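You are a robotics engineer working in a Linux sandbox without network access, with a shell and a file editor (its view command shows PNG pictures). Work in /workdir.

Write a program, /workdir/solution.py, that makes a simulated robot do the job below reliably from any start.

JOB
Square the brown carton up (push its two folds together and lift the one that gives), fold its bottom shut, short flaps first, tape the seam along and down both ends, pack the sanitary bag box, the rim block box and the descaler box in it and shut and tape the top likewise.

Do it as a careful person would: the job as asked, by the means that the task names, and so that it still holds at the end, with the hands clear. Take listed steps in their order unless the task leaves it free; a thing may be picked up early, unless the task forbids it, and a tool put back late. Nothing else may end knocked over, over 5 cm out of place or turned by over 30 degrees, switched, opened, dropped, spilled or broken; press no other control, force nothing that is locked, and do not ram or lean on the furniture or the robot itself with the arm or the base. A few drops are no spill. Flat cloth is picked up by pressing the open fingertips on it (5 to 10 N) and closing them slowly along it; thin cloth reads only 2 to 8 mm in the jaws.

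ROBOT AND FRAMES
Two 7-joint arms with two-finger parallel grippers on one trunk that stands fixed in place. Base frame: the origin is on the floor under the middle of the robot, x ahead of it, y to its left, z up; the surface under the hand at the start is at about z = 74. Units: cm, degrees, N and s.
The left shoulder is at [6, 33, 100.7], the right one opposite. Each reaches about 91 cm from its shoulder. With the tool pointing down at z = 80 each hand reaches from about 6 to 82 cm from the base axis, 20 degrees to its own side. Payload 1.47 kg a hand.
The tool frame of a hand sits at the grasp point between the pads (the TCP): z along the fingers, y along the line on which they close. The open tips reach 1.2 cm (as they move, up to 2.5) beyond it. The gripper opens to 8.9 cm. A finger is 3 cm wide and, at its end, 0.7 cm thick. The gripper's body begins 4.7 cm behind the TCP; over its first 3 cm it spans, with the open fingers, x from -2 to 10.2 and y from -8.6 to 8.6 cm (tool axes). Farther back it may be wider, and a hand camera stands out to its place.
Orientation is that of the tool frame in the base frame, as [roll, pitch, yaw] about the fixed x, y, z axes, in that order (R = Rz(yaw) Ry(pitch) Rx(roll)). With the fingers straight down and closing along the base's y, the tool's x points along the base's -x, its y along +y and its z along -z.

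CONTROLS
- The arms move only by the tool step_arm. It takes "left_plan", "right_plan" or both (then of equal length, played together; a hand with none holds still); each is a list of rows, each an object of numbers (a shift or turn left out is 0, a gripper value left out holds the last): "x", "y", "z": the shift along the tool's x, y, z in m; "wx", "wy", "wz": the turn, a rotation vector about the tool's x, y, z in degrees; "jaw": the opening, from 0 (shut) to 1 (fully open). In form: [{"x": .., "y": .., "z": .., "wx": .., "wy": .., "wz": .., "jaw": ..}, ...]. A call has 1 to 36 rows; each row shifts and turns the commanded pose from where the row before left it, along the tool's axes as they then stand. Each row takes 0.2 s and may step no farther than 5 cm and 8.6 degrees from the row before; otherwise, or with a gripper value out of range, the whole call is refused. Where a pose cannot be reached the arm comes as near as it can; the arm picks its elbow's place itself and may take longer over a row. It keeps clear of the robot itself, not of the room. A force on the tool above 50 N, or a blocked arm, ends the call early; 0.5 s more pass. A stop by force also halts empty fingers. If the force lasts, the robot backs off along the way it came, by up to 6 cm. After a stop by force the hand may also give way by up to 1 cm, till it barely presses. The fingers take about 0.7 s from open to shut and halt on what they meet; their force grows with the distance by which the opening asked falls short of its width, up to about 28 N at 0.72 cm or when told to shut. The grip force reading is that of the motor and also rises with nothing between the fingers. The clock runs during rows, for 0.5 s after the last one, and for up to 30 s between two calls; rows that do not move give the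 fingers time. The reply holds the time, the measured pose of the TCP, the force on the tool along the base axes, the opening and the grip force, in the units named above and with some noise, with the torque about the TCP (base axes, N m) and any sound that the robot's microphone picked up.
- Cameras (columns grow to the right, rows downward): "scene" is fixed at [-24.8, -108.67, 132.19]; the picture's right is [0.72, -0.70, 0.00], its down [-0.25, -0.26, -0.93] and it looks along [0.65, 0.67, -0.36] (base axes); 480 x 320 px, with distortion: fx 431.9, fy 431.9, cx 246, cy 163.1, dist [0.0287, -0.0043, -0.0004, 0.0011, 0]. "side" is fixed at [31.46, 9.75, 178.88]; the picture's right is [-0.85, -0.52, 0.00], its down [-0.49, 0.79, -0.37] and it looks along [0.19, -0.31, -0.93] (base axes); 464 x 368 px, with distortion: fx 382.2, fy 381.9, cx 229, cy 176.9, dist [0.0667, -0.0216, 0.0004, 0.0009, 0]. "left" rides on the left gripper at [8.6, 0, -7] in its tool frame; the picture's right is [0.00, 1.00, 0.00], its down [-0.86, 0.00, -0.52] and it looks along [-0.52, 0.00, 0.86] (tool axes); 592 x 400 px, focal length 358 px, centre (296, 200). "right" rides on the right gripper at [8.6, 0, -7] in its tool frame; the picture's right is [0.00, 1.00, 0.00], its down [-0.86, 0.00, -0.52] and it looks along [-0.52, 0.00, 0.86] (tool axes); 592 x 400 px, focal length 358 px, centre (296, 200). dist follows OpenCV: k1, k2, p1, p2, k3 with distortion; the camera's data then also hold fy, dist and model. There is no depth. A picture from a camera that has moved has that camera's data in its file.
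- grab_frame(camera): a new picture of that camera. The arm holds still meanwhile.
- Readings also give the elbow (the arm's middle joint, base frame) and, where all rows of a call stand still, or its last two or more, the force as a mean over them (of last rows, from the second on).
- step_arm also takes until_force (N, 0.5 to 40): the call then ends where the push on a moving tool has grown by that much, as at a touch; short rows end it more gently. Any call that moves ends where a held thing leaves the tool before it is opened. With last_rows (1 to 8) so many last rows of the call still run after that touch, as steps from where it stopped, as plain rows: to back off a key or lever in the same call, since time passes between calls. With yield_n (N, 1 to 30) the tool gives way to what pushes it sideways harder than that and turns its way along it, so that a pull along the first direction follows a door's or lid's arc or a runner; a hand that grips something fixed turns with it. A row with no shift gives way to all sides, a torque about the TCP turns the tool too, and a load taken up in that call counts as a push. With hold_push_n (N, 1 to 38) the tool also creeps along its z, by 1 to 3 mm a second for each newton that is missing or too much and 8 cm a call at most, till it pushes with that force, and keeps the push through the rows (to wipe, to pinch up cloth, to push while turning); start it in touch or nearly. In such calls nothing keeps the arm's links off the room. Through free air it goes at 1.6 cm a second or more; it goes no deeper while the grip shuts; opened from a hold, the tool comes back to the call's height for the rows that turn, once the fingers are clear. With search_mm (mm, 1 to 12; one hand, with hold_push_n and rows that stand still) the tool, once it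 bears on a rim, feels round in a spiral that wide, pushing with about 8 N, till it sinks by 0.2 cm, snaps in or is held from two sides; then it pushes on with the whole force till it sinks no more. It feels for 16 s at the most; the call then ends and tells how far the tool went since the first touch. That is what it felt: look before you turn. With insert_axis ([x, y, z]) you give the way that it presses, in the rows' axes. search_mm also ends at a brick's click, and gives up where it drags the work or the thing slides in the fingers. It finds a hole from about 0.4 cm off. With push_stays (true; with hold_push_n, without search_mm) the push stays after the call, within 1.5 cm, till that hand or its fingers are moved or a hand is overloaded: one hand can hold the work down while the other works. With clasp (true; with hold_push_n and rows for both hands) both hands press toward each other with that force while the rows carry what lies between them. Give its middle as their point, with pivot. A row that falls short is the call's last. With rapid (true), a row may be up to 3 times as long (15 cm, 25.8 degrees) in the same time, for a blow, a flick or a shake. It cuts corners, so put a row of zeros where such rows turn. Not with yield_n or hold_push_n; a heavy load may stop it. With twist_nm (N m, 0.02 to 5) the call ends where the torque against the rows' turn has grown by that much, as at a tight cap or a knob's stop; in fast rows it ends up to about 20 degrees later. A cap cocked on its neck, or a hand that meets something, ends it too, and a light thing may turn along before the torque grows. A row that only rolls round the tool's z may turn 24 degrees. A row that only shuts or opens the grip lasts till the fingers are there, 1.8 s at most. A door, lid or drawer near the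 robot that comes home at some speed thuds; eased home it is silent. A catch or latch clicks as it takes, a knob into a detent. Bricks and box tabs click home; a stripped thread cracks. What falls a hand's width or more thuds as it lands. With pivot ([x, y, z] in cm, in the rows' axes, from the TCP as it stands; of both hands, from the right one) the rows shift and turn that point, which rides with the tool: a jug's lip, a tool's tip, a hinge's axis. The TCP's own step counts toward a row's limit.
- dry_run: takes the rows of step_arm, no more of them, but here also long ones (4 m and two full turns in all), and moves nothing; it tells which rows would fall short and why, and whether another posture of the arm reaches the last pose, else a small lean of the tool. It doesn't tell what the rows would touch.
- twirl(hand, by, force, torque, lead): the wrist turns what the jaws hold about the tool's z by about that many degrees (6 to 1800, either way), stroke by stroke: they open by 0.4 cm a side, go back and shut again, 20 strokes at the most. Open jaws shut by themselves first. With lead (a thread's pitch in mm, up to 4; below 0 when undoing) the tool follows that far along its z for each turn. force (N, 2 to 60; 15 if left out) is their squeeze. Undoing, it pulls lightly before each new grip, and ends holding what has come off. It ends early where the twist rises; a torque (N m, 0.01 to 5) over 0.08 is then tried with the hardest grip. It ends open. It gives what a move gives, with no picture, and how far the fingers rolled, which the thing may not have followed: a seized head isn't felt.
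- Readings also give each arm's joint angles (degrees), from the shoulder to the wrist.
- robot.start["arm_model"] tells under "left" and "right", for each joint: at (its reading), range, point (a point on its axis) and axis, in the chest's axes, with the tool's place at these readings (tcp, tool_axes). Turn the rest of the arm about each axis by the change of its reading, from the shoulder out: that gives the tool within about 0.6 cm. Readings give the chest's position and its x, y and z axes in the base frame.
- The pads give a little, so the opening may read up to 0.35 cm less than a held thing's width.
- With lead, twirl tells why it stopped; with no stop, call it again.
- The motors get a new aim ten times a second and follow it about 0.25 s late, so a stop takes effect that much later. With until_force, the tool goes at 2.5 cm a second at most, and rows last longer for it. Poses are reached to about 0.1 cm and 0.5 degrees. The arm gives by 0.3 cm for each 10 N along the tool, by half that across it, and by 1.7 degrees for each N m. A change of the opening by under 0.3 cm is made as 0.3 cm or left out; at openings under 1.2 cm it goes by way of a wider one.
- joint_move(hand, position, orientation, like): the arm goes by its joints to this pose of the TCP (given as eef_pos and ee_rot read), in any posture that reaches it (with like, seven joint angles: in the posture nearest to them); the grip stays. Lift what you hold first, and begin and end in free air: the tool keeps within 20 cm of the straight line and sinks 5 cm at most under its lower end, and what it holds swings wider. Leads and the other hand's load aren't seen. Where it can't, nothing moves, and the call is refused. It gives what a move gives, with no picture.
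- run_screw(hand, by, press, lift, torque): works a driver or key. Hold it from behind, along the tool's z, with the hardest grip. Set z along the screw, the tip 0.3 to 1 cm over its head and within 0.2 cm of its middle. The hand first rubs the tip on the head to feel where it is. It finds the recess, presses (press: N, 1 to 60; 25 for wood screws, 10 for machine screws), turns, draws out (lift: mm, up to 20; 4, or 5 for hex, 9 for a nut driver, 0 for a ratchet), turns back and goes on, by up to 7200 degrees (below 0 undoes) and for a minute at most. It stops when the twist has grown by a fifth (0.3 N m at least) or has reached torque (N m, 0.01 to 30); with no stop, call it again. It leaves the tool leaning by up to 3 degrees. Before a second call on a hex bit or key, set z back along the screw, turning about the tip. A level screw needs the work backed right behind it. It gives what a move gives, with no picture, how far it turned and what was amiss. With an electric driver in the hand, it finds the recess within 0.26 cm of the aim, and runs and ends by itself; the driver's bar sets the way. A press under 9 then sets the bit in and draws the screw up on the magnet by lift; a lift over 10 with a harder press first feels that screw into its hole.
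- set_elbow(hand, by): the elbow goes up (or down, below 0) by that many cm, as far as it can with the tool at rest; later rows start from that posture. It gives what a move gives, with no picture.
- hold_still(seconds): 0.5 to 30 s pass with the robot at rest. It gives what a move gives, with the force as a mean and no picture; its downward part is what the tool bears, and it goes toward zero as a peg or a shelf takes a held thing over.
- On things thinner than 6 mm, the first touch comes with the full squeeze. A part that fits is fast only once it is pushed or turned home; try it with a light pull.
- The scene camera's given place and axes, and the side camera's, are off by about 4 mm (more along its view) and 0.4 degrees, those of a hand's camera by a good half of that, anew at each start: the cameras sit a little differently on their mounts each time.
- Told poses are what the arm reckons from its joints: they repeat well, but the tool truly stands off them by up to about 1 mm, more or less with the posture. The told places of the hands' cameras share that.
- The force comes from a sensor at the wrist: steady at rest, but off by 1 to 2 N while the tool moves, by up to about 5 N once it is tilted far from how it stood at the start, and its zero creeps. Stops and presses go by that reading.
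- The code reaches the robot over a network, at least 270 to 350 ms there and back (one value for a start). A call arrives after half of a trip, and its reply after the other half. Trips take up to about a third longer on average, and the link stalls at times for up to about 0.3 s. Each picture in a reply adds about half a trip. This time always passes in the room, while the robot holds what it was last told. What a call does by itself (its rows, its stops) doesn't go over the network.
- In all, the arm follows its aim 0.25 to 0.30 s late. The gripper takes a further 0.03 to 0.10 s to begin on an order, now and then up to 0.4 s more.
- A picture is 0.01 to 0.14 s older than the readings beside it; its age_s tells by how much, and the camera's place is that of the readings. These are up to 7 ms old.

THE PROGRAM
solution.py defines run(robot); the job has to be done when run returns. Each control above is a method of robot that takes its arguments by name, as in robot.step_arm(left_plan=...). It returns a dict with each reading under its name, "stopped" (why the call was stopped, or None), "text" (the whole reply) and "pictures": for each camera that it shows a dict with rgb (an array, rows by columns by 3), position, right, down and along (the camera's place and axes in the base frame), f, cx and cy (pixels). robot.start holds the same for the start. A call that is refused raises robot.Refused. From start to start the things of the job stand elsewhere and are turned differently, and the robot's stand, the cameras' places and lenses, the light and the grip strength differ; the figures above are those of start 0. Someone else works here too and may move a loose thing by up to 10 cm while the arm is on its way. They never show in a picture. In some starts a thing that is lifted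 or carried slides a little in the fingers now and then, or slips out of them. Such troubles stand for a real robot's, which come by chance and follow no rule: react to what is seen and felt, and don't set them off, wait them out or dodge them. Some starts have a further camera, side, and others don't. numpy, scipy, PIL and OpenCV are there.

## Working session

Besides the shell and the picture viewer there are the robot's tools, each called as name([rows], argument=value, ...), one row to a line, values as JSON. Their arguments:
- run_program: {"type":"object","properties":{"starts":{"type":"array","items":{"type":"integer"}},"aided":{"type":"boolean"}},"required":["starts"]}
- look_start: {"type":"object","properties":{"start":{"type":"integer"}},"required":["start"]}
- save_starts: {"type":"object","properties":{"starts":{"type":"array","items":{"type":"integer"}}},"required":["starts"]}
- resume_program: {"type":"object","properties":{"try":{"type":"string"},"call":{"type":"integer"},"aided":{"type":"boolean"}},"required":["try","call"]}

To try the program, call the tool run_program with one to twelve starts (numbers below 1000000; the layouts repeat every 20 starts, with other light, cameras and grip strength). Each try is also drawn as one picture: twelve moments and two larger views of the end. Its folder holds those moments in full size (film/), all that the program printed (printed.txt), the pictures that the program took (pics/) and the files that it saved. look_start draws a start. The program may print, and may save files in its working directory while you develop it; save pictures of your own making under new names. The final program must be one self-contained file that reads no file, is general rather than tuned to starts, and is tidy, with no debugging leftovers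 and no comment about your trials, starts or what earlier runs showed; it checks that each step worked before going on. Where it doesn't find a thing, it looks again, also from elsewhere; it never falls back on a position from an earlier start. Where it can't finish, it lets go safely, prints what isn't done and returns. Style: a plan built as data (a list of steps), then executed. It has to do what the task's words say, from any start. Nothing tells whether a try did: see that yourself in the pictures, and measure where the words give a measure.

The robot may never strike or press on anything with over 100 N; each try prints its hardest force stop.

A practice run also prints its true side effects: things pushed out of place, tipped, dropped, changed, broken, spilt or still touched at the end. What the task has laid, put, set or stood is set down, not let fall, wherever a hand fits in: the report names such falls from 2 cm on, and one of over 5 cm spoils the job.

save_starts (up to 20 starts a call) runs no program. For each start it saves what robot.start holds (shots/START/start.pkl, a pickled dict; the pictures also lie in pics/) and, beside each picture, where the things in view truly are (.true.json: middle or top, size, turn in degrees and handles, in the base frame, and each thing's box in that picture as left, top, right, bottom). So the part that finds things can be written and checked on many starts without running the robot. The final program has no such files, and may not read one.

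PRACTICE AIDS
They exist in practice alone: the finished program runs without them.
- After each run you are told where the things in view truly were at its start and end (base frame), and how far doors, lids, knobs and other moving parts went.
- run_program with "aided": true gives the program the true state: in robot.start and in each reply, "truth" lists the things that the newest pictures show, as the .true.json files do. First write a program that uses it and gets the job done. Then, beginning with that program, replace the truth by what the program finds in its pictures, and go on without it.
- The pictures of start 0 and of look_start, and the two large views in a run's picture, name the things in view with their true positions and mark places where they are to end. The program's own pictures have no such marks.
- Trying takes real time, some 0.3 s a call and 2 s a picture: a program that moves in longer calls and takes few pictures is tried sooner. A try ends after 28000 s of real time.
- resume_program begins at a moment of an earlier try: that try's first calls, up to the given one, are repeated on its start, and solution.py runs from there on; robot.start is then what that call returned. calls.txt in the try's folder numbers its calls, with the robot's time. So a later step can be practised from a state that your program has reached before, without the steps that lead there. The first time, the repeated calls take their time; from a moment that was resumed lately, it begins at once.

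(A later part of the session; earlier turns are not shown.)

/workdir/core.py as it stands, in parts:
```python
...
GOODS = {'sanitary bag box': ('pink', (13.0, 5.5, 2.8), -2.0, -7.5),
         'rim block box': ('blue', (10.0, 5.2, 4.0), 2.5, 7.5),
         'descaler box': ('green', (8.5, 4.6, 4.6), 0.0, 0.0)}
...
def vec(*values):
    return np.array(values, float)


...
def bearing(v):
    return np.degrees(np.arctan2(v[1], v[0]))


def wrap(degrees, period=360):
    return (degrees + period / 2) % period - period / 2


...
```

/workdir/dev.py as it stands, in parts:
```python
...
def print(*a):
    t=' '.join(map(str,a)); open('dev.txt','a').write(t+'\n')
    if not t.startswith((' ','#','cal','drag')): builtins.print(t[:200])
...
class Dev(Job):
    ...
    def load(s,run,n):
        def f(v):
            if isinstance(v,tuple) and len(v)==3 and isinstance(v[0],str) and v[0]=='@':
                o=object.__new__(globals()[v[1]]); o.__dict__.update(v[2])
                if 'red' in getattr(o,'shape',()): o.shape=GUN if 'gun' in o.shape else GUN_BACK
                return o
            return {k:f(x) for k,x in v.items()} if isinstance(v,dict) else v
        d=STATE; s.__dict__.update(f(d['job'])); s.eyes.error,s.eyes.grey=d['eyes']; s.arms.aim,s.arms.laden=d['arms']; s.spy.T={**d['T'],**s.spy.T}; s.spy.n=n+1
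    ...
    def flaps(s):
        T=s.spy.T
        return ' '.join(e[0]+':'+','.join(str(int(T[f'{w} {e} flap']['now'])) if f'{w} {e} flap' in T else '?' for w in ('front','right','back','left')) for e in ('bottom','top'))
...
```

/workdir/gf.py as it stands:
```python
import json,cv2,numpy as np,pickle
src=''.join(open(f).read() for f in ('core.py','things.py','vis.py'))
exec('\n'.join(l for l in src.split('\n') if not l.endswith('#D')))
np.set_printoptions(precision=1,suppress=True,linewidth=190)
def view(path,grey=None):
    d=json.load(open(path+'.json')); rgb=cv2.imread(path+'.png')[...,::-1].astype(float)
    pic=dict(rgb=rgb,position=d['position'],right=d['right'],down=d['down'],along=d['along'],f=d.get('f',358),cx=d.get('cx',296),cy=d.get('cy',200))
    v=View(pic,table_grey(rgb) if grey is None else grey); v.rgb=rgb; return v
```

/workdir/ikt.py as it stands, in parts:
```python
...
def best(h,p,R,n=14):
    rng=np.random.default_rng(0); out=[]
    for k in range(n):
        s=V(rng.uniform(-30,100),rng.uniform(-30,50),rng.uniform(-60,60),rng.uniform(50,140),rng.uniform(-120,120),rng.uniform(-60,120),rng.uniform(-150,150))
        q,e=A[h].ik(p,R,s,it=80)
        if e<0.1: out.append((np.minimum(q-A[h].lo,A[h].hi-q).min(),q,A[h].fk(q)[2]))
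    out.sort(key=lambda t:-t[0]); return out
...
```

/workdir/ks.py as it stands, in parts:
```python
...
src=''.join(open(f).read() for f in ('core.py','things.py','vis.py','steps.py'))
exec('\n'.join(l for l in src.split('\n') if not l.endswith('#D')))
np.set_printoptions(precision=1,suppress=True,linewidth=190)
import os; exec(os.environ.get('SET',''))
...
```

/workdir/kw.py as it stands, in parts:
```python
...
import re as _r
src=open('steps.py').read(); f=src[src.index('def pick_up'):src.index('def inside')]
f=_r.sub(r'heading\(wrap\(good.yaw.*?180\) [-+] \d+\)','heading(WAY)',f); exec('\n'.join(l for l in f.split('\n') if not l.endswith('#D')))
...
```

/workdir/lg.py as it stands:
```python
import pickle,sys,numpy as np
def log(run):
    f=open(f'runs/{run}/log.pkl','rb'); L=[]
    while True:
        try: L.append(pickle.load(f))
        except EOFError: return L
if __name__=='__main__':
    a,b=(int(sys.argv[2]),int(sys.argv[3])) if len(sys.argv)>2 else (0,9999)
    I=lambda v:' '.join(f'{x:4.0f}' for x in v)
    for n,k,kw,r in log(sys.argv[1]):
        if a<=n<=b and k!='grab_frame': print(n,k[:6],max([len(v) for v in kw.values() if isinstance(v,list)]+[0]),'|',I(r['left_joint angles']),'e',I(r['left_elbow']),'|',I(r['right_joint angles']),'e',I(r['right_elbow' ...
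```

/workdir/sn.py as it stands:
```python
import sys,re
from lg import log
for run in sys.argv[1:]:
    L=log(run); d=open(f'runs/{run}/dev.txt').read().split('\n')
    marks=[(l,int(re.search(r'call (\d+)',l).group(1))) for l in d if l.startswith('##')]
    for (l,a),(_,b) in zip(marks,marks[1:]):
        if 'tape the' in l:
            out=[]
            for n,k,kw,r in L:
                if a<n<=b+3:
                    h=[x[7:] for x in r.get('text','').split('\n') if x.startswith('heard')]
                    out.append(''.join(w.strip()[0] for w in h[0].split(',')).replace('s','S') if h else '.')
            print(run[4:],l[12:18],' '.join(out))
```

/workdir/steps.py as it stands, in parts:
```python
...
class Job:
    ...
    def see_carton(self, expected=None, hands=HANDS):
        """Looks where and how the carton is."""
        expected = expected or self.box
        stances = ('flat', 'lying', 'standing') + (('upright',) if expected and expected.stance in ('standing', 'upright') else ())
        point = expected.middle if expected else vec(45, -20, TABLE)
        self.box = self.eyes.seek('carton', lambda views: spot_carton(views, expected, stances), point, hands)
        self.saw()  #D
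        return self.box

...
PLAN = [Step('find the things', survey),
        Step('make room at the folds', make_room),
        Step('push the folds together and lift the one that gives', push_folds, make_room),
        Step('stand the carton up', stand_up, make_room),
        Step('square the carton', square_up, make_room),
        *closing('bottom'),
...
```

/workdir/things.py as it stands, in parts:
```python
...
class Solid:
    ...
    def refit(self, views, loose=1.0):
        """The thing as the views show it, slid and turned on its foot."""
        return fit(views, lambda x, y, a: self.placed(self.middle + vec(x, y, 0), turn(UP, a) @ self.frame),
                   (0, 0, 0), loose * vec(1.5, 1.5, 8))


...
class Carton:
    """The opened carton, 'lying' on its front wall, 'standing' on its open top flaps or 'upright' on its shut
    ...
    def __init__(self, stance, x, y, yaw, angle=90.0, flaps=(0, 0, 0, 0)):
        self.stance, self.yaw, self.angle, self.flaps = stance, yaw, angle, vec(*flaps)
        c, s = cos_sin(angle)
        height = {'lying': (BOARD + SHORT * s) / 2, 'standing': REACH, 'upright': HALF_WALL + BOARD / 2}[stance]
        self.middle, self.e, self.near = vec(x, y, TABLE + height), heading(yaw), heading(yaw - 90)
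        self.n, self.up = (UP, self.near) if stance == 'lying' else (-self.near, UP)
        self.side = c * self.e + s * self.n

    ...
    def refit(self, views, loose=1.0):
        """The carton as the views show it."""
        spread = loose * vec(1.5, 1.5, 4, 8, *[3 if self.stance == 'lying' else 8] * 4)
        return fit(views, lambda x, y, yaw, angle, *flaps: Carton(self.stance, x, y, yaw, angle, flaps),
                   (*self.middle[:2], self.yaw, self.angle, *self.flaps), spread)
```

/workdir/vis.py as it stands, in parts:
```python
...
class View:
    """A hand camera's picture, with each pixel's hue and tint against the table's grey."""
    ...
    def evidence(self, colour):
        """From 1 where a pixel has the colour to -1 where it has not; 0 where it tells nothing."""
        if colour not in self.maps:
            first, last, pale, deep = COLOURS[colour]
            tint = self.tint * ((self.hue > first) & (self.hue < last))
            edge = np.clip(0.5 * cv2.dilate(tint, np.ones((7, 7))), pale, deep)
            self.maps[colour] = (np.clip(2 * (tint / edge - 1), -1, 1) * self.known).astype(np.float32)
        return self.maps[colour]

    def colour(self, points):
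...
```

View /workdir/runs/070_start55/film.png

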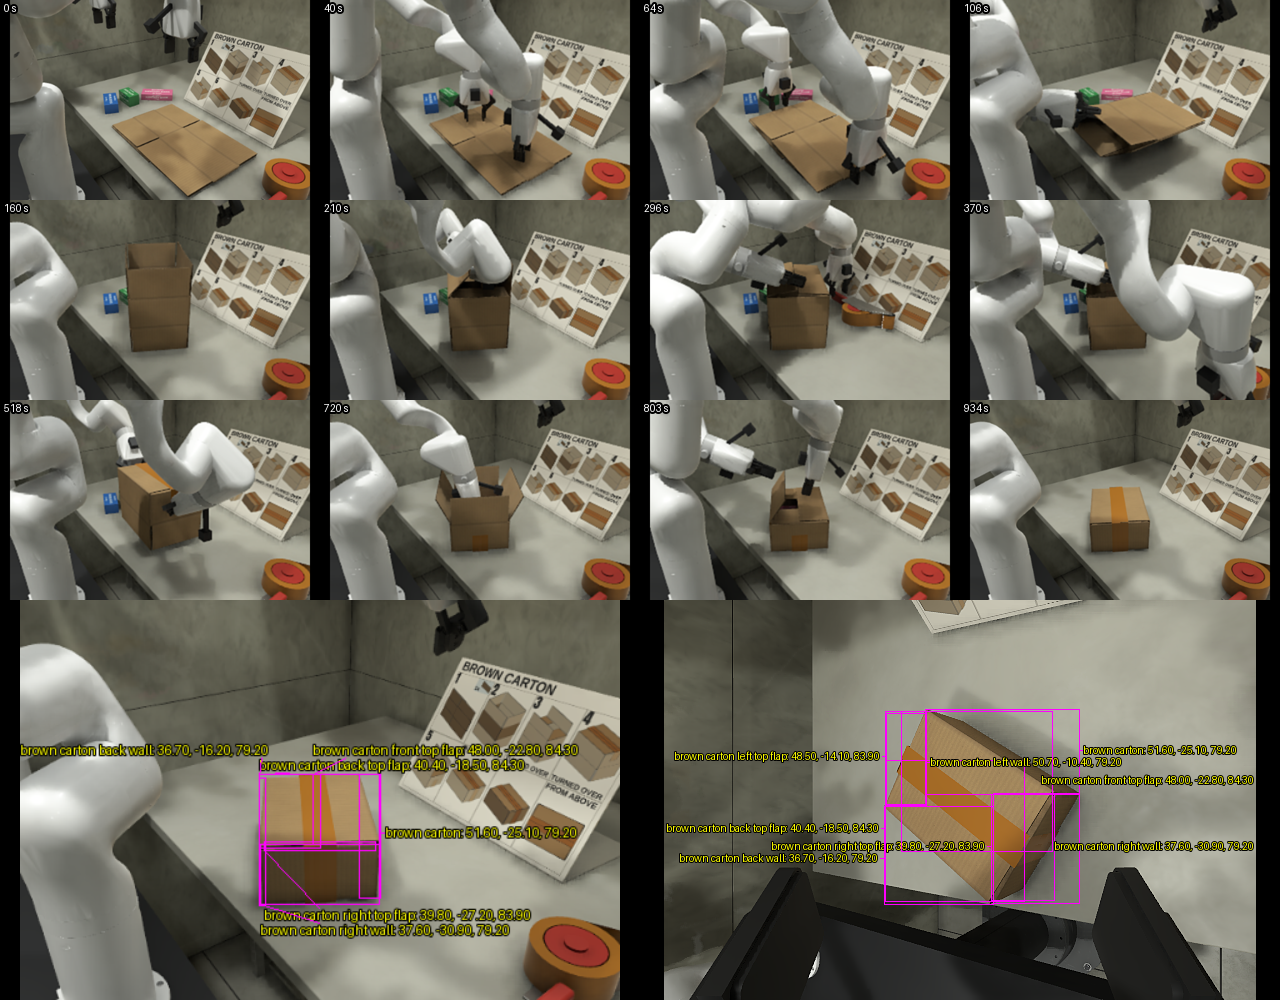

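```bash
cd /workdir; for r in 47 56; do grep -B4 -A14 "Could not" runs/070_start$r/dev.txt | cut -c1-200; echo; done; python3 sn.py $(ls runs | grep 070_ | grep -v 54)
```

```text
  saw14 upright a0.97 err[-0.1 -0.1] -0.9 th91 [-22   4 -26  -1] | C[ 44.5 -20.8  79.2] e239 az1.0 th88 b:90,89,90,89 t:-25,0,-23,0
## pack the sanitary bag box call 185 t=431
  sanitary [60.3 11.7 75.4] 158 a0.99 err[ 0.1 -0.   0. ] -0.2
   STOP stopped in row 3 (left hand): the force on the tool changed by as much as was asked; the commanded pose now lies on the row's line, as far along as th
Could not pack the sanitary bag box: the fingers met something at the sanitary bag box.
  trouble 448 L[0 0 0] R[0 0 0] w7.4,8.9 C[ 44.5 -20.8  79.2] e239 az1.0 th88 b:90,89,90,89 t:-25,0,-23,0 
   q [ 22  28   0 117   0  21  -1] [-47 -28   0 120  45  89 -38]
## let go call 195 t=448
## see the carton call 198 t=455
  saw15 upright a0.97 err[-0.1 -0.1] -1.0 th91 [-22   3 -26  -1] | C[ 44.5 -20.8  79.2] e239 az1.0 th88 b:90,89,90,89 t:-25,0,-23,0
## pack the sanitary bag box call 203 t=459
  sanitary [68.9 12.9 75.4] 159 a0.99 err[ 0.1 -0.   0. ] -0.8
  grip 9.0 5.47
  saw16 upright a0.98 err[0.2 0.1] -0.7 th92 [-27  -1 -25   1] | C[ 44.5 -20.8  79.2] e239 az1.0 th88 b:90,89,90,89 t:-25,0,-23,0
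  inhand a0.99 [ 0.6 -0.   1.9] 13.8 nominal [ 0.6 -0.   1.7] 14.0 err[ 0.  -0.  -0.1] 
  across 0.3151783232797851
  down 494 L[-1  0  1] R[0 0 0] w5.4,8.9 C[ 44.6 -20.8  79.2] e239 az1.0 th88 b:90,89,90,89 t:-25,0,-23,0 
  sanitary [ 45.3 -19.1  76.1] 148 a0.99 err[ 0.1 -0.1  0.1] -0.6
  in box [-1.9  0.2] 0

  in box [-8.2  0.3] -1
## pack the rim block box call 213 t=477
  rim bloc [38.1  8.7 76. ] 108 a0.98 err[ 0.  -0.1  0. ] -0.6
   STOP stopped in row 3 (left hand): the force on the tool changed by as much as was asked; the commanded pose now lies on the row's line, as far along as th
Could not pack the rim block box: the fingers met something at the rim block box.
  trouble 492 L[1 1 1] R[ 0 -1  0] w7.0,8.9 C[ 43.8 -20.5  79.2] e239 az1.0 th88 b:90,89,90,89 t:-25,0,-23,0 
   q [ 38  12   2 130  -9  50 156] [-48 -30   0 120  45  90 -38]
## let go call 223 t=492
## see the carton call 226 t=499
  saw16 upright a0.94 err[-0.1  0.1] -1.0 th92 [-24   2 -25   2] | C[ 43.8 -20.5  79.2] e239 az1.0 th88 b:90,89,90,89 t:-25,0,-23,0
## pack the rim block box call 231 t=504
  rim bloc [37.1  2.1 76. ] 108 a0.99 err[ 0.1 -0.1  0. ] -0.1
  grip 18.0 5.22
  saw17 upright a0.90 err[-0.   0.3] -0.5 th91 [-20   2 -26   3] | C[ 44.  -21.1  79.2] e240 az1.0 th88 b:90,89,90,89 t:-25,0,-21,0
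  inhand a0.98 [ 0.2 -0.   1. ] 14.7 nominal [ 0.4 -0.   1.4] 14.0 err[-0.  -0.2  0.4] 
  across -0.5
  down 541 L[ 1  0 -1] R[ 0 -1  0] w5.2,8.9 C[ 44.  -21.1  79.2] e240 az1.0 th88 b:90,89,90,89 t:-25,0,-21,0 
  rim bloc [ 42.1 -22.1  76.7] 148 a0.98 err[-0.1  0.1  0.1] -0.4
  in box [2.3 0.5] 0

start43 bottom . r . r r . r . rr . . r . rr . rr . r . r . S . . . . .
start43 top se . r . r r . r . rr . . r . rr . rr . r . r . S . . . . .
start47 bottom . r . r r . r . rr . . r . rr . rr . r . r . S . . . . .
start47 top se . r . r r . r . rr . . r . rr . rr . r . r . S . . . . .
start48 bottom . r . r r . r . rr . . rr . rr . rr . r . r . S . . . . .
start48 top se . r . r r . r . rr . . r . rr . rr . r . r . S . . . . .
start49 bottom . r . r r . r . rr . . r . rr . rr . r . r . S . . . . .
start49 top se . r . r r . r . rr . . r . rr . rr . r . r . S . . . . .
start52 bottom . r . r r . r . rr . . rr . rr . rr . r . r . S . . . . .
start52 top se . r . r r . r . rr . . r . rr . rr . r . r . S . . . . .
start53 bottom . r . r r . r . rr . . r . rr . rr . r . r . S . . . . .
start53 top se . r . r r . r . rr . . r . rr . rr . r . r . S . . . . .
start55 bottom . r . r r . r . rr . . r . rr . rr . r . r . S . . . . .
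start55 top se . r . r r . r . rr . . r . rr . rr . r . r . S . . . . .
start56 bottom . r . r r . r . rr . . r . rr . rr . r . r . S . . . . .
start56 top se . r . r r . r . rr . . r . rr . rr . r . r . S . . . . .
start57 bottom . r . r r . r . rr . . r . rr . rr . r . r . S . . . . .
start57 top se . r . r r . r . rr . . r . rr . rr . r . r . S . . . . .
```

```bash
cd /workdir; python3 ew.py $(ls runs | grep 070_ | grep -v 54); grep -h "saw" runs/070_*/dev.txt runs/066_*/dev.txt | awk '{print $3}' | sort | uniq -c
```

```text
      1 a0.80
      1 a0.83
      4 a0.88
     10 a0.89
     35 a0.90
      5 a0.91
      3 a0.92
      6 a0.93
      2 a0.94
      4 a0.95
     52 a0.96
    116 a0.97
    100 a0.98
     38 a0.99
      5 a1.00
```

View /workdir/v/a.png

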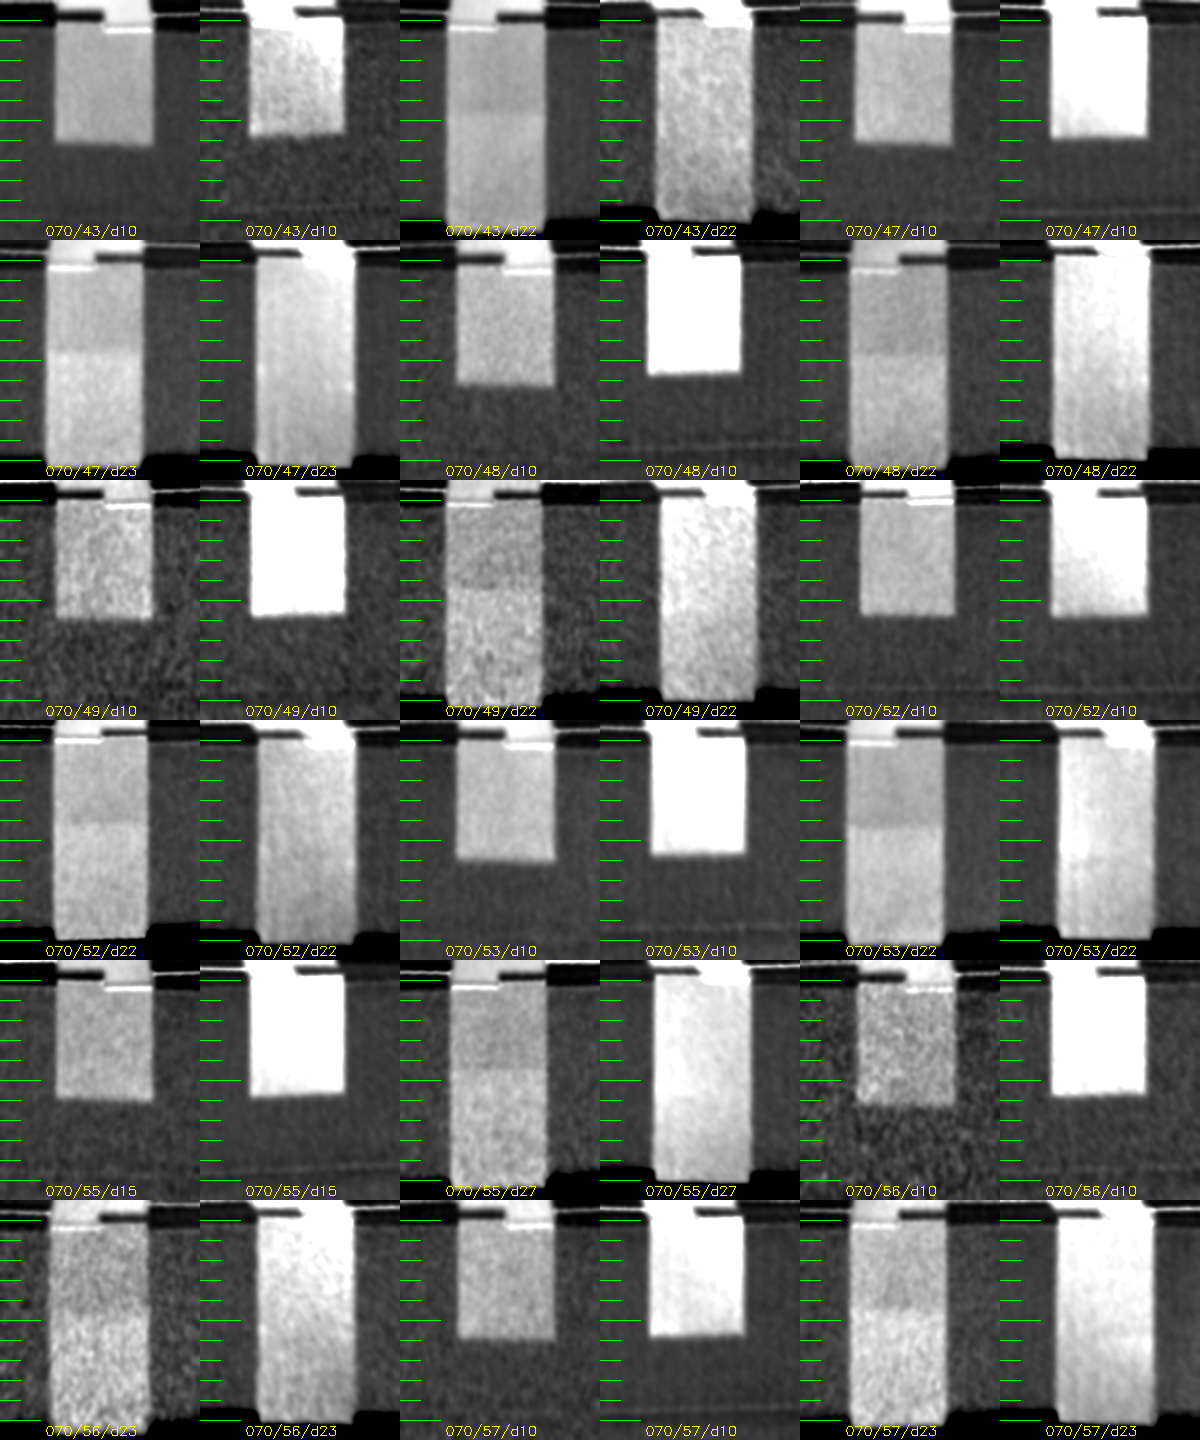

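```bash
cd /workdir; python3 - <<'E'
s=open('vis.py').read()
s=s.replace("""            self.maps[colour] = (np.clip(2 * (tint / edge - 1), -1, 1) * self.known).astype(np.float32)
        return self.maps[colour]
""","""            known = self.known * ~self.goods() if colour == 'brown' else self.known
            self.maps[colour] = (np.clip(2 * (tint / edge - 1), -1, 1) * known).astype(np.float32)
        return self.maps[colour]

    def goods(self):
        \"\"\"The pixels of the goods, behind which the carton may be.\"\"\"
        mask = (np.max([self.evidence(colour) for colour, *_ in GOODS.values()], 0) > 0).astype(np.uint8)
        return cv2.dilate(cv2.erode(mask, np.ones((5, 5))), np.ones((13, 13))) > 0
""")
open('vis.py','w').write(s)
s=open('things.py').read()
s=s.replace("self.stance, self.yaw, self.angle, self.flaps = stance, yaw, angle, vec(*flaps)","self.stance, self.yaw, self.angle, self.flaps = stance, yaw, angle, np.clip(vec(*flaps), -60, 125)")
open('things.py','w').write(s)
s=open('steps.py').read()
s=s.replace("""stances = ('flat', 'lying', 'standing') + (('upright',) if expected and expected.stance in ('standing', 'upright') else ())""","""stances = ['upright'] if expected and expected.stance == 'upright' else ['flat', 'lying', 'standing']""")
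open('steps.py','w').write(s)
E
cat > cv.py <<'E'
exec(open('/workdir/gf.py').read())
import sys,glob
from multiprocessing import Pool
def mk(d):
    out=[]
    for v in d['views']:
        pic=dict(rgb=v['rgb'],position=v['place'],right=v['frame'][0],down=v['frame'][1],along=v['frame'][2],f=358.4,cx=296,cy=200)
        h='left' if v['place'][1]>-12 else 'right'
        w=View(pic,d['grey'][h]); w.known=np.unpackbits(v['known']).reshape(400,592); out.append(w)
    return out
def one(f):
    d=pickle.load(open(f,'rb')); T=d['T']; k=vec(*T['back wall']['centre']); fr=vec(*T['brown carton']['centre']); m=(k+fr)/2
    e=vec(*T['back wall']['pivot'])-k; y=wrap(bearing(e)-240,180)+240
    fl=[T[f'{w} top flap']['now'] for w in ('back','right','front','left')]
    V=mk(d); c=Carton('upright',m[0]+.3,m[1]-.3,y+1,90,fl).refit(V)
    return f[5:],len(V),round(c.agreement,2),(c.middle-m)[:2].round(2),round(wrap(c.yaw-y),1),c.flaps.round(),np.round(fl),round(float(np.mean(V[0].goods())),3)
if __name__=='__main__':
    fs=[f for r in sys.argv[1:] for f in sorted(glob.glob(f'runs/{r}/d*_upright.pkl'))]+['runs/070_start54/d16_standing.pkl','runs/070_start54/d17_standing.pkl','runs/070_start54/d18_standing.pkl']
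    with Pool(3) as p: R=p.map(one,fs)
    R.sort(key=lambda r:r[2])
    for r in R[:8]+[r for r in R if 'standing' in r[0]]: print(*r)
    print(len(R),np.abs([r[3] for r in R]).max(0),np.abs([r[4] for r in R]).max(),max(r[-1] for r in R))
E
nproc; time python3 cv.py $(ls runs | grep 070_)
```

```text
2
070_start43/d18_upright.pkl 2 0.95 [0.1 0. ] -0.8 [-24.  77. -25.  74.] [-24.  71. -26.  69.] 0.019
070_start57/d19_upright.pkl 2 0.95 [-0. -0.] -0.8 [-23.  62. -25.  73.] [-24.  70. -26.  70.] 0.013
070_start47/d19_upright.pkl 2 0.96 [-0.1 -0.1] -0.5 [-23.  75. -25.  73.] [-24.  70. -25.  68.] 0.018
070_start52/d18_upright.pkl 2 0.96 [-0.2  0.1] -0.6 [-20.  69. -26.  83.] [-24.  70. -25.  69.] 0.024
070_start52/d21_upright.pkl 2 0.96 [-0.1  0.1] -0.3 [97. 93. 95. 89.] [90. 90. 90. 90.] 0.015
070_start54/d14_upright.pkl 2 0.96 [-0.1  0. ] -1.2 [-22.   2. -26.   2.] [-24.   0. -27.  -1.] 0.024
070_start57/d14_upright.pkl 2 0.96 [-0.1  0.2] -0.9 [-21.   3. -26.   2.] [-24.   0. -26.  -0.] 0.063
070_start57/d15_upright.pkl 2 0.96 [-0.2  0.1] -0.7 [-21.   3. -27.   1.] [-24.   0. -26.  -0.] 0.064
070_start54/d16_standing.pkl 1 0.96 [-0.   0.3] -0.5 [-20.   4. -27.   4.] [-24.   0. -27.  -1.] 0.028
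070_start54/d17_standing.pkl 1 0.96 [0.1 0.2] -0.6 [-22.   2. -26.   4.] [-24.   0. -27.  -1.] 0.026
070_start54/d18_standing.pkl 2 0.96 [-0.2 -0. ] -0.5 [-23.   3. -27.   2.] [-24.   0. -27.  -1.] 0.029
90 [0.4 0.5] 1.8 0.085
real	0m30.553s
user	0m59.675s
sys	0m0.291s
```

```bash
cd /workdir; python3 ks.py 1 14 2>&1 | sed 's/j3\[[^]]*\] //; s/ey\[[^]]*\] //; s/  */ /g; s/\.\]/]/g; s/\. / /g' | cut -c1-190 | head -12
```

```text
14 find the things miss[0 0] lim[30 36]J[7, 7] arms25 up53 base[35 34] ez[129 128] reach[54 57] close[37 45] dev4,0 sh9.1 lf15.6 wl49.2 
14 make room at the folds miss[0 0] lim[47 26]J[7, 4] arms24 up41 base[37 27] ez[123 129] reach[51 44] close[37 27] dev4,0 sh10.9 lf11.5 wl41.5 
14 push the folds together an miss[0 0] lim[40 27]J[7, 4] arms32 up42 base[37 27] ez[126 127] reach[52 43] close[37 27] dev1,0 sh10.9 lf11.4 wl40.7 
14 stand the carton up miss[0 0] lim[35 60]J[4, 4] arms16 up16 base[15 40] ez[122 128] reach[57 46] close[31 43] dev7,0 sh10.9 lf18.5 wl40.7 
14 square the carton miss[0 0] lim[67 38]J[4, 4] arms19 up39 base[39 30] ez[124 124] reach[61 46] close[51 33] dev2,0 sh10.9 lf14.0 wl40.8 
14 fold the short bottom flap miss[0 0] lim[70 30]J[4, 4] arms17 up44 base[44 25] ez[125 117] reach[60 44] close[51 29] dev4,0 sh8.9 lf11.7 wl40.8 
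14 fold the long bottom flaps miss[0 0] lim[36 23]J[7, 4] arms8 up20 base[23 25] ez[122 127] reach[51 57] close[42 25] dev8,4 sh3.6 lf3.9 wl40.9 
14 find the tape gun for the miss[0 0] lim[47 56]J[7, 4] arms17 up23 base[23 41] ez[125 128] reach[48 51] close[48 41] dev4,0 sh9.8 lf17.3 wl20.6 
14 hold the bottom flaps shut miss[0 0] lim[47 51]J[7, 4] arms16 up23 base[23 38] ez[125 126] reach[48 44] close[48 39] dev4,3 sh16.5 lf28.0 wl21.1 
14 take the tape gun for the miss[0 0] lim[47 14]J[7, 4] arms18 up22 base[23 21] ez[125 117] reach[48 57] close[48 20] dev4,0 sh6.1 lf21.4 wl20.6 
14 tape the bottom seam miss[0 0] lim[41 44]J[7, 6] arms13 up19 base[23 29] ez[125 123] reach[48 61] close[40 44] dev0,0 sh3.5 lf9.6 wl31.0 
14 put the tape gun back afte miss[0 0] lim[53 17]J[4, 4] arms25 up25 base[26 22] ez[130 113] reach[40 49] close[40 22] dev3,0 sh17.7 lf21.4 wl31.0 
```

```bash
cd /workdir; cp steps.py /tmp/steps_keep.py; cat > ku.py <<'E'
import sys; sys.argv=sys.argv[:1]+sys.argv[1:]
s=open('ks.py').read().replace("np.set_printoptions","PLAN=PLAN[:4]\nnp.set_printoptions",1).replace("exec('\\n'.join(l for l in src","import os; src=src.replace('np.clip(-24 - edge[1], 3.5, 7.5)',os.environ['SH'])\nexec('\\n'.join(l for l in src",1)
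exec(s)
E
for sh in "np.clip(-24 - edge[1], 3.5, 7.5)" "6.0" "7.5"; do echo "== $sh"; SH="$sh" python3 ku.py 1 2 3 14 17 0 13 12 8 2>&1 | grep "stand the" | sed 's/j3\[[^]]*\] //; s/ey\[[^]]*\] //; s/  */ /g; s/\.\]/]/g; s/\. / /g' | cut -c1-190; done; grep -h -A2 "saw3" runs/070_*/dev.txt | grep -v "##" | cut -c1-150
```

```text
== np.clip(-24 - edge[1], 3.5, 7.5)
 2 stand the carton up miss[0 0] lim[25 51]J[6, 4] arms16 up20 base[20 38] ez[115 126] reach[57 45] close[29 39] dev15,2 sh10.9 lf16.4 wl40.8 
 3 stand the carton up miss[0 0] lim[34 57]J[4, 4] arms18 up18 base[18 40] ez[114 128] reach[65 45] close[31 42] dev7,0 sh10.1 lf17.0 wl40.8 
14 stand the carton up miss[0 0] lim[35 60]J[4, 4] arms16 up16 base[15 40] ez[122 128] reach[57 46] close[31 43] dev7,0 sh10.9 lf18.5 wl40.7 
17 stand the carton up miss[0 0] lim[35 60]J[4, 4] arms16 up16 base[15 40] ez[120 128] reach[62 45] close[31 43] dev8,0 sh10.6 lf16.7 wl40.8 
 0 stand the carton up miss[0 0] lim[31 57]J[6, 4] arms17 up17 base[16 40] ez[114 128] reach[60 45] close[33 42] dev13,2 sh9.7 lf16.4 wl40.8 
13 stand the carton up miss[0 0] lim[35 73]J[4, 4] arms15 up15 base[11 43] ez[117 130] reach[60 48] close[31 48] dev7,3 sh10.9 lf16.5 wl41.2 
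12 stand the carton up miss[0 0] lim[22 50]J[4, 4] arms18 up23 base[22 38] ez[124 126] reach[56 43] close[25 38] dev6,0 sh10.9 lf15.8 wl41.5 
 8 stand the carton up miss[0 0] lim[28 55]J[6, 4] arms18 up19 base[19 40] ez[115 127] reach[60 45] close[32 41] dev13,2 sh9.7 lf16.4 wl40.8 
== 6.0
 2 stand the carton up miss[9 0] lim[ 0 51]J[7, 4] arms19 up22 base[22 38] ez[110 126] reach[65 39] close[26 39] dev15,2 sh13.0 lf18.2 wl39.0 the left hand fell short by 3.4 cm and 28 degree
 3 stand the carton up miss[0 0] lim[29 57]J[4, 4] arms20 up20 base[20 40] ez[117 128] reach[64 45] close[28 42] dev7,0 sh10.1 lf16.3 wl40.8 
14 stand the carton up miss[0 0] lim[32 60]J[4, 4] arms17 up17 base[17 40] ez[125 128] reach[56 46] close[30 43] dev8,0 sh10.9 lf18.2 wl40.7 
17 stand the carton up miss[0 0] lim[32 60]J[4, 4] arms18 up18 base[18 40] ez[121 128] reach[61 45] close[30 43] dev8,0 sh10.6 lf16.1 wl40.8 
 0 stand the carton up miss[0 0] lim[29 57]J[6, 4] arms18 up18 base[18 40] ez[115 128] reach[58 45] close[32 42] dev13,2 sh10.1 lf16.1 wl40.8 
13 stand the carton up miss[0 0] lim[35 73]J[4, 4] arms14 up14 base[10 43] ez[116 130] reach[60 48] close[31 48] dev7,3 sh10.9 lf16.7 wl41.2 
12 stand the carton up miss[0 0] lim[19 50]J[4, 4] arms21 up25 base[23 38] ez[125 126] reach[55 43] close[23 38] dev3,0 sh10.9 lf15.4 wl42.4 
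 8 stand the carton up miss[0 0] lim[25 55]J[6, 4] arms21 up21 base[21 40] ez[115 127] reach[58 45] close[29 41] dev13,2 sh10.1 lf16.1 wl40.8 
== 7.5
 2 stand the carton up miss[0 0] lim[20 51]J[4, 4] arms20 up24 base[23 38] ez[125 126] reach[55 45] close[24 39] dev6,0 sh10.9 lf16.1 wl43.0 
 3 stand the carton up miss[0 0] lim[27 57]J[4, 4] arms22 up22 base[22 40] ez[119 128] reach[63 45] close[27 42] dev7,0 sh10.2 lf15.9 wl40.8 
14 stand the carton up miss[0 0] lim[29 60]J[4, 4] arms18 up18 base[18 40] ez[125 128] reach[56 46] close[28 43] dev8,0 sh10.9 lf17.9 wl40.7 
17 stand the carton up miss[0 0] lim[29 60]J[4, 4] arms19 up19 base[19 40] ez[122 128] reach[60 45] close[28 43] dev8,0 sh10.6 lf15.8 wl40.8 
 0 stand the carton up miss[0 0] lim[27 57]J[6, 4] arms20 up20 base[20 40] ez[115 128] reach[58 45] close[30 42] dev13,2 sh10.4 lf15.8 wl40.8 
13 stand the carton up miss[0 0] lim[35 73]J[4, 4] arms15 up15 base[11 43] ez[117 130] reach[60 48] close[31 48] dev7,3 sh10.9 lf16.5 wl41.2 
12 stand the carton up miss[0 0] lim[13 50]J[4, 4] arms22 up26 base[20 38] ez[118 126] reach[54 43] close[20 38] dev12,0 sh10.2 lf15.2 wl48.4 
 8 stand the carton up miss[0 0] lim[24 55]J[6, 4] arms22 up22 base[22 40] ez[116 127] reach[58 45] close[27 41] dev14,2 sh10.4 lf15.8 wl40.8 
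  saw3 lying a0.97 err[-0.  0.] -0.1 th46 [2 1 3 2] | C[ 44.  -18.8  80.3] e258 az-0.0 th44 b:0,0,0,0 t:0,0,0,0
  pinched 106 L[0 0 1] R[0 0 0] w0.3,8.9 C[ 44.  -18.8  79.6] e258 az-0.1 th36 b:0,0,-7,0 t:2,0,0,0 
--
  saw3 lying a0.97 err[ 0.  -0.1] 0.2 th47 [1 0 1 3] | C[ 44.5 -20.6  80.3] e268 az-0.0 th45 b:0,0,0,0 t:0,0,0,0
  pinched 104 L[0 1 0] R[0 0 0] w0.4,8.9 C[ 44.2 -19.8  79.8] e268 az-0.1 th36 b:0,0,-8,0 t:2,0,0,0 
--
  saw3 lying a0.97 err[-0.1  0. ] 0.4 th47 [3 1 2 0] | C[ 44.8 -16.6  80.3] e268 az-0.0 th44 b:0,0,0,0 t:0,0,0,0
  pinched 105 L[0 1 0] R[0 0 0] w0.3,8.9 C[ 44.5 -15.8  79.8] e268 az-0.1 th36 b:0,0,-7,0 t:2,0,0,0 
--
  saw3 lying a0.97 err[-0.2 -0.1] -0.1 th47 [4 2 4 4] | C[ 44.2 -27.1  80.3] e268 az-0.0 th44 b:0,0,0,0 t:0,0,0,0
  pinched 113 L[0 0 0] R[0 0 0] w0.4,8.8 C[ 43.8 -26.3  79.8] e268 az-0.1 th36 b:0,0,-7,0 t:2,0,0,0 
--
  saw3 lying a0.96 err[-0.2 -0.2] 0.5 th48 [3 2 6 4] | C[ 43.8 -11.6  80.4] e269 az-0.0 th45 b:0,0,0,0 t:0,0,0,0
  pinched 106 L[0 0 0] R[0 1 0] w0.3,8.9 C[ 43.5 -10.7  80. ] e269 az-0.1 th37 b:0,0,-7,0 t:2,0,0,0 
--
  saw3 lying a0.98 err[-0.2  0. ] 0.3 th47 [2 1 2 2] | C[ 43.9 -30.2  80.3] e268 az-0.0 th44 b:0,0,0,0 t:0,0,0,0
  pinched 108 L[-1  0  0] R[0 0 0] w0.3,8.9 C[ 43.4 -29.3  79.8] e268 az-0.1 th35 b:0,0,-7,0 t:2,0,0,0 
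--
  saw3 lying a0.98 err[-0.1 -0. ] -0.4 th48 [1 1 3 2] | C[ 40.5 -19.2  80.4] e268 az-0.0 th45 b:0,0,0,0 t:0,0,0,0
  pinched 109 L[1 0 0] R[0 0 0] w0.3,8.9 C[ 40.2 -18.4  79.8] e268 az-0.1 th36 b:0,0,-8,0 t:2,0,0,0 
--
  saw3 lying a0.97 err[-0.1 -0.2] 0.3 th49 [-2  0  6  4] | C[ 44.9 -27.3  80.4] e268 az-0.0 th45 b:0,0,0,0 t:0,0,0,0
  pinched 106 L[ 1 -1  0] R[ 0 -1  0] w0.3,8.9 C[ 44.5 -26.5  80. ] e269 az-0.1 th38 b:0,0,-7,0 t:2,0,0,0 
--
  saw3 lying a0.98 err[-0.2  0.1] 0.6 th46 [-1  1  1  0] | C[ 45.1 -22.2  80.3] e268 az-0.0 th44 b:0,0,0,0 t:0,0,0,0
  pinched 105 L[ 1 -1  0] R[0 0 0] w0.4,8.9 C[ 44.8 -21.4  79.8] e268 az-0.1 th36 b:0,0,-7,0 t:2,0,0,0 
--
  saw3 lying a0.97 err[-0.1 -0.1] 0.3 th48 [4 1 3 4] | C[ 42.1 -19.5  80.3] e264 az-0.0 th45 b:0,0,0,0 t:0,0,0,0
  pinched 104 L[0 0 0] R[0 0 0] w0.4,8.9 C[ 41.8 -18.7  79.9] e264 az-0.1 th37 b:0,0,-8,0 t:2,0,0,0 
```

```bash
cd /workdir; cat > su.py <<'E'
import sys,re,glob,numpy as np,cv2
from scipy.spatial.transform import Rotation
from lg import log
np.set_printoptions(precision=1,suppress=True)
for run in sys.argv[1:]:
    try: d=open(f'runs/{run}/dev.txt').read(); L=log(run)
    except Exception: continue
    m=re.search(r'## stand the carton up call (\d+)',d)
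    if not m: continue
    a=int(m.group(1)); best=(99,); prev=None
    for n,k,kw,r in L:
        if a<n<=a+7 and k=='step_arm' and kw.get('left_plan') and prev:
            p=np.array(prev['left_eef_pos']); R=Rotation.from_euler('xyz',prev['left_ee_rot'],degrees=True).as_matrix()
            S=np.linspace((6,-33,100.7),prev['right_elbow'],20)
            for i,row in enumerate(kw['left_plan']):
                p=p+R@np.array([row.get(c,0) for c in 'xyz'])*100; R=R@cv2.Rodrigues(np.radians([row.get(c,0) for c in ('wx','wy','wz')]))[0]
                c=p+R@np.array([9.3,0,-7.5]); D=np.linalg.norm(S-c,axis=1); best=min(best,(round(D.min(),1),n-a,i+1,int(D.argmin()),tuple(c.round(1))))
        if 'left_eef_pos' in r: prev=r
    print(run,best[:4],np.array(best[4]))
E
python3 su.py $(ls runs | grep -E "^0(6[136]|70)_") | sort -t'(' -k3 -n | sed 's/np.float64//' | head -24
```

```text
061_start13 ((14.3), 2, 7, 0) [ 14.6 -27.6  90.6]
063_start13 ((14.6), 2, 7, 0) [ 14.4 -27.4  90.2]
070_start53 ((14.6), 2, 6, 0) [ 14.3 -27.   90.3]
070_start54 ((15.2), 5, 4, 0) [ 18.  -24.   98.2]
066_start19 ((15.7), 5, 4, 0) [ 18.2 -23.3  98.2]
061_start15 ((16.3), 2, 6, 0) [ 15.1 -24.2  90.4]
061_start17 ((16.3), 2, 1, 1) [ 12.2 -17.8 100.5]
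070_start49 ((16.3), 2, 5, 0) [ 14.7 -23.9  90.3]
070_start55 ((16.3), 2, 6, 0) [ 15.4 -24.1  90.7]
061_start29 ((16.4), 2, 6, 0) [ 14.8 -23.6  90.5]
063_start15 ((16.4), 2, 5, 0) [ 15.1 -24.3  90.2]
063_start7 ((16.5), 5, 3, 0) [ 20.  -25.6  96. ]
070_start57 ((16.5), 2, 1, 1) [ 12.6 -17.7 100.4]
063_start4 ((16.6), 2, 1, 2) [ 13.1 -17.8 101.5]
063_start6 ((16.7), 2, 5, 0) [ 14.3 -22.7  90.5]
066_start4 ((16.7), 2, 1, 1) [ 13.  -17.8 100.4]
066_start6 ((16.8), 2, 6, 0) [ 14.5 -22.7  90.5]
066_start18 ((17.0), 2, 5, 0) [ 14.7 -22.7  90.3]
066_start10 ((17.1), 2, 5, 0) [ 15.1 -22.7  90.5]
066_start1 ((17.2), 5, 3, 0) [ 21.1 -26.1  95.9]
066_start0 ((17.4), 2, 1, 1) [ 14.5 -17.8 101.1]
066_start11 ((17.4), 2, 1, 1) [ 14.6 -17.7 101.4]
066_start5 ((17.5), 2, 1, 1) [ 14.7 -17.7 101.4]
070_start43 ((17.5), 2, 1, 1) [ 14.3 -17.4 101.2]
```

```bash
cd /workdir; for sh in 3.5 5.0 6.0 7.0; do SH="$sh" python3 ku.py 2 2 2>&1 | sed -n '/^stand the/,$p' | cut -c1-150 | head -7; done; for r in 066_start2 066_start0 070_start48 070_start52 070_start54 070_start53; do a=$(grep "## stand the" runs/$r/dev.txt | head -1 | sed 's/.*call \([0-9]*\).*/\1/'); echo $r; python3 lg.py $r $((a+1)) $((a+6)) | cut -c1-70; done
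```

```text
stand the carton up
      swing left [127  15 -35 150  59 -64 -93] a(18.4, 4, 2) dev15 sink2 sh13.0 lf22.8 wl38.9
      a(21.3, 4, 0) m0.0 sh21.0 lf33.0 wl16.6 [120  47 -27 147  55 -70 -62] [-33 -41   0 130  44  82 -26] 5 stand_up runk
      a(23.4, 4, 0) m0.0 sh21.0 lf28.6 wl9.5 [113  52 -31 138  47 -66 -62] [-33 -41   0 130  44  82 -26] 5 stand_up runk
      a(23.5, 4, 0) m0.0 sh21.0 lf28.6 wl8.1 [113  52 -31 138  47 -66 -62] [-33 -41   0 130  44  82 -26] 1 stand_up runk
      a(16.4, 4, 2) m0.0 sh17.2 lf16.4 wl27.2 [ 80  39 -55  80  76  74 -69] [-33 -41   0 130  44  82 -26] 30 stand_up runk
      a(19.2, 4, 2) m0.0 sh18.9 lf16.8 wl20.5 [ 90  37 -59  89  75  59 -78] [-33 -41   0 130  44  82 -26] 4 stand_up runk
stand the carton up
      swing left [128  12 -35 153  59 -66 -92] a(19.0, 4, 2) dev15 sink2 sh13.0 lf22.8 wl39.0
      a(22.6, 4, 0) m0.0 sh21.0 lf32.9 wl17.1 [120  46 -27 150  54 -71 -60] [-33 -41   0 130  44  82 -26] 5 stand_up runk
      a(24.4, 4, 0) m0.0 sh21.0 lf28.5 wl9.6 [113  52 -31 141  46 -68 -60] [-33 -41   0 130  44  82 -26] 5 stand_up runk
      a(24.5, 4, 0) m0.0 sh21.0 lf28.5 wl8.3 [113  52 -31 141  46 -68 -60] [-33 -41   0 130  44  82 -26] 1 stand_up runk
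      a(17.8, 4, 2) m0.0 sh17.3 lf16.3 wl28.4 [ 82  37 -58  83  76  74 -71] [-33 -41   0 130  44  82 -26] 30 stand_up runk
      a(20.2, 4, 2) m0.0 sh19.0 lf16.7 wl21.0 [ 92  35 -61  92  75  60 -80] [-33 -41   0 130  44  82 -26] 4 stand_up runk
stand the carton up
      swing left [128  11 -35 155  59 -67 -92] a(19.4, 4, 2) dev15 sink2 sh13.0 lf22.8 wl39.0
      a(23.5, 4, 0) m0.0 sh21.0 lf32.8 wl17.5 [120  46 -27 152  54 -72 -59] [-33 -41   0 130  44  82 -26] 5 stand_up runk
      a(25.1, 4, 0) m0.0 sh21.0 lf28.4 wl9.7 [114  51 -31 143  46 -69 -58] [-33 -41   0 130  44  82 -26] 5 stand_up runk
      a(25.1, 4, 0) m0.0 sh21.0 lf28.4 wl8.4 [114  51 -31 143  46 -69 -58] [-33 -41   0 130  44  82 -26] 1 stand_up runk
      a(18.8, 4, 2) m9.0 sh13.2 lf18.2 wl29.7 [  32   76  131   21   90  -86 -175] [-33 -41   0 130  44  82 -26] 30 stand_up runk
 2 stand the carton up        miss[9. 0.] lim[ 0. 51.]J[7, 4] j3[131.   0.] arms19 up22 base[22. 38.] ez[110. 126.] ey[31. 25.] reach[65. 39.] close[2
stand the carton up
      swing left [  80  -25    0  159 -122   50   60] a(23.9, 4, 0) dev6 sink0 sh13.5 lf20.9 wl42.3
      a(24.8, 4, 0) m0.0 sh21.0 lf32.7 wl33.9 [  82    5    3  159 -131   70   86] [-33 -41   0 130  44  82 -26] 4 stand_up runk
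      a(25.9, 4, 0) m0.0 sh21.0 lf28.3 wl25.3 [  78   13   -2  149 -139   67   87] [-33 -41   0 130  44  82 -26] 5 stand_up runk
      a(25.9, 4, 0) m0.0 sh21.0 lf28.3 wl23.9 [  78   13   -2  149 -139   67   87] [-33 -41   0 130  44  82 -26] 1 stand_up runk
      a(19.6, 4, 2) m0.0 sh17.3 lf16.1 wl36.8 [ 72  28 -40  88  65  66 -70] [-33 -41   0 130  44  82 -26] 30 stand_up runk
      a(21.7, 4, 2) m0.0 sh19.0 lf16.5 wl25.9 [ 80  24 -42  97  62  50 -78] [-33 -41   0 130  44  82 -26] 4 stand_up runk
066_start2
42 joint_ 7 |   77   13   18  147   60  -72 -103 e    7   22  128 |  -
43 step_a 4 |   80   42   10  143   49  -88  -83 e    9   10  119 |  -
44 step_a 5 |   77   45    5  134   43  -82  -86 e   11    9  118 |  -
45 step_a 1 |   77   45    5  134   42  -82  -86 e   11    9  118 |  -
46 step_a 30 |   74   42  -51   71   72   80  -68 e   16   13  120 |  
47 step_a 4 |   86   38  -57   83   70   65  -77 e   12   13  122 |  -
066_start0
43 joint_ 7 |  101   17   -9  140   60  -66 -102 e    4   20  127 |  -
44 step_a 5 |   98   45   -7  131   55  -74  -83 e    3    9  118 |  -
45 step_a 5 |   94   50  -11  121   49  -68  -84 e    5    7  116 |  -
46 step_a 1 |   94   50  -11  121   50  -68  -85 e    5    7  115 |  -
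47 step_a 30 |   71   41  -46   69   67   79  -66 e   17   14  120 |  
48 step_a 4 |   83   37  -52   81   65   64  -75 e   13   13  122 |  -
070_start48
42 joint_ 7 |   78   17   14  140   58  -70 -105 e    7   20  127 |  -
43 step_a 4 |   79   44   10  136   49  -85  -88 e   10    9  118 |  -
44 step_a 5 |   76   48    6  126   43  -78  -91 e   11    8  116 |  -
45 step_a 1 |   76   48    6  126   43  -78  -91 e   11    8  116 |  -
46 step_a 30 |   74   42  -50   71   71   80  -67 e   16   13  120 |  
47 step_a 4 |   85   38  -56   83   69   65  -76 e   12   13  122 |  -
070_start52
42 joint_ 7 |   78  -20    2  154 -120   49   58 e    5   38  130 |  -
43 step_a 4 |   78    6    6  154 -131   68   82 e    7   25  129 |  -
44 step_a 5 |   73   15    2  144 -139   64   83 e    9   21  128 |  -
45 step_a 1 |   73   15    2  144 -139   65   83 e    9   21  128 |  -
46 step_a 30 |   58   27  -23   83   54   67  -67 e   17   19  125 |  
47 step_a 4 |   63   22  -23   94   50   50  -74 e   15   20  126 |  -
070_start54
42 joint_ 7 |   50  -13   36  145 -113   48   59 e    2   33  130 |  -
43 step_a 5 |   53   19   38  142 -126   75   72 e   12   20  127 |  -
44 step_a 5 |   50   26   33  133 -134   72   70 e   15   18  125 |  -
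45 step_a 1 |   50   26   33  133 -134   72   70 e   15   18  125 |  -
46 step_a 30 |   42   13   36  131 -126   48   66 e   12   24  128 |  
070_start53
42 joint_ 7 |   43  -12   37  143 -120   44   62 e    3   32  130 |  -
43 step_a 6 |   52   30   35  127 -132   73   65 e   15   17  124 |  -
44 step_a 5 |   50   37   32  117 -137   69   63 e   18   15  121 |  -
45 step_a 1 |   50   37   32  117 -138   69   63 e   17   15  121 |  -
46 step_a 30 |    4   51   67   74  -15   57  -30 e   30   26  117 |  
47 step_a 4 |    2   45   65   86  -21   44  -31 e   28   28  120 |  -
```

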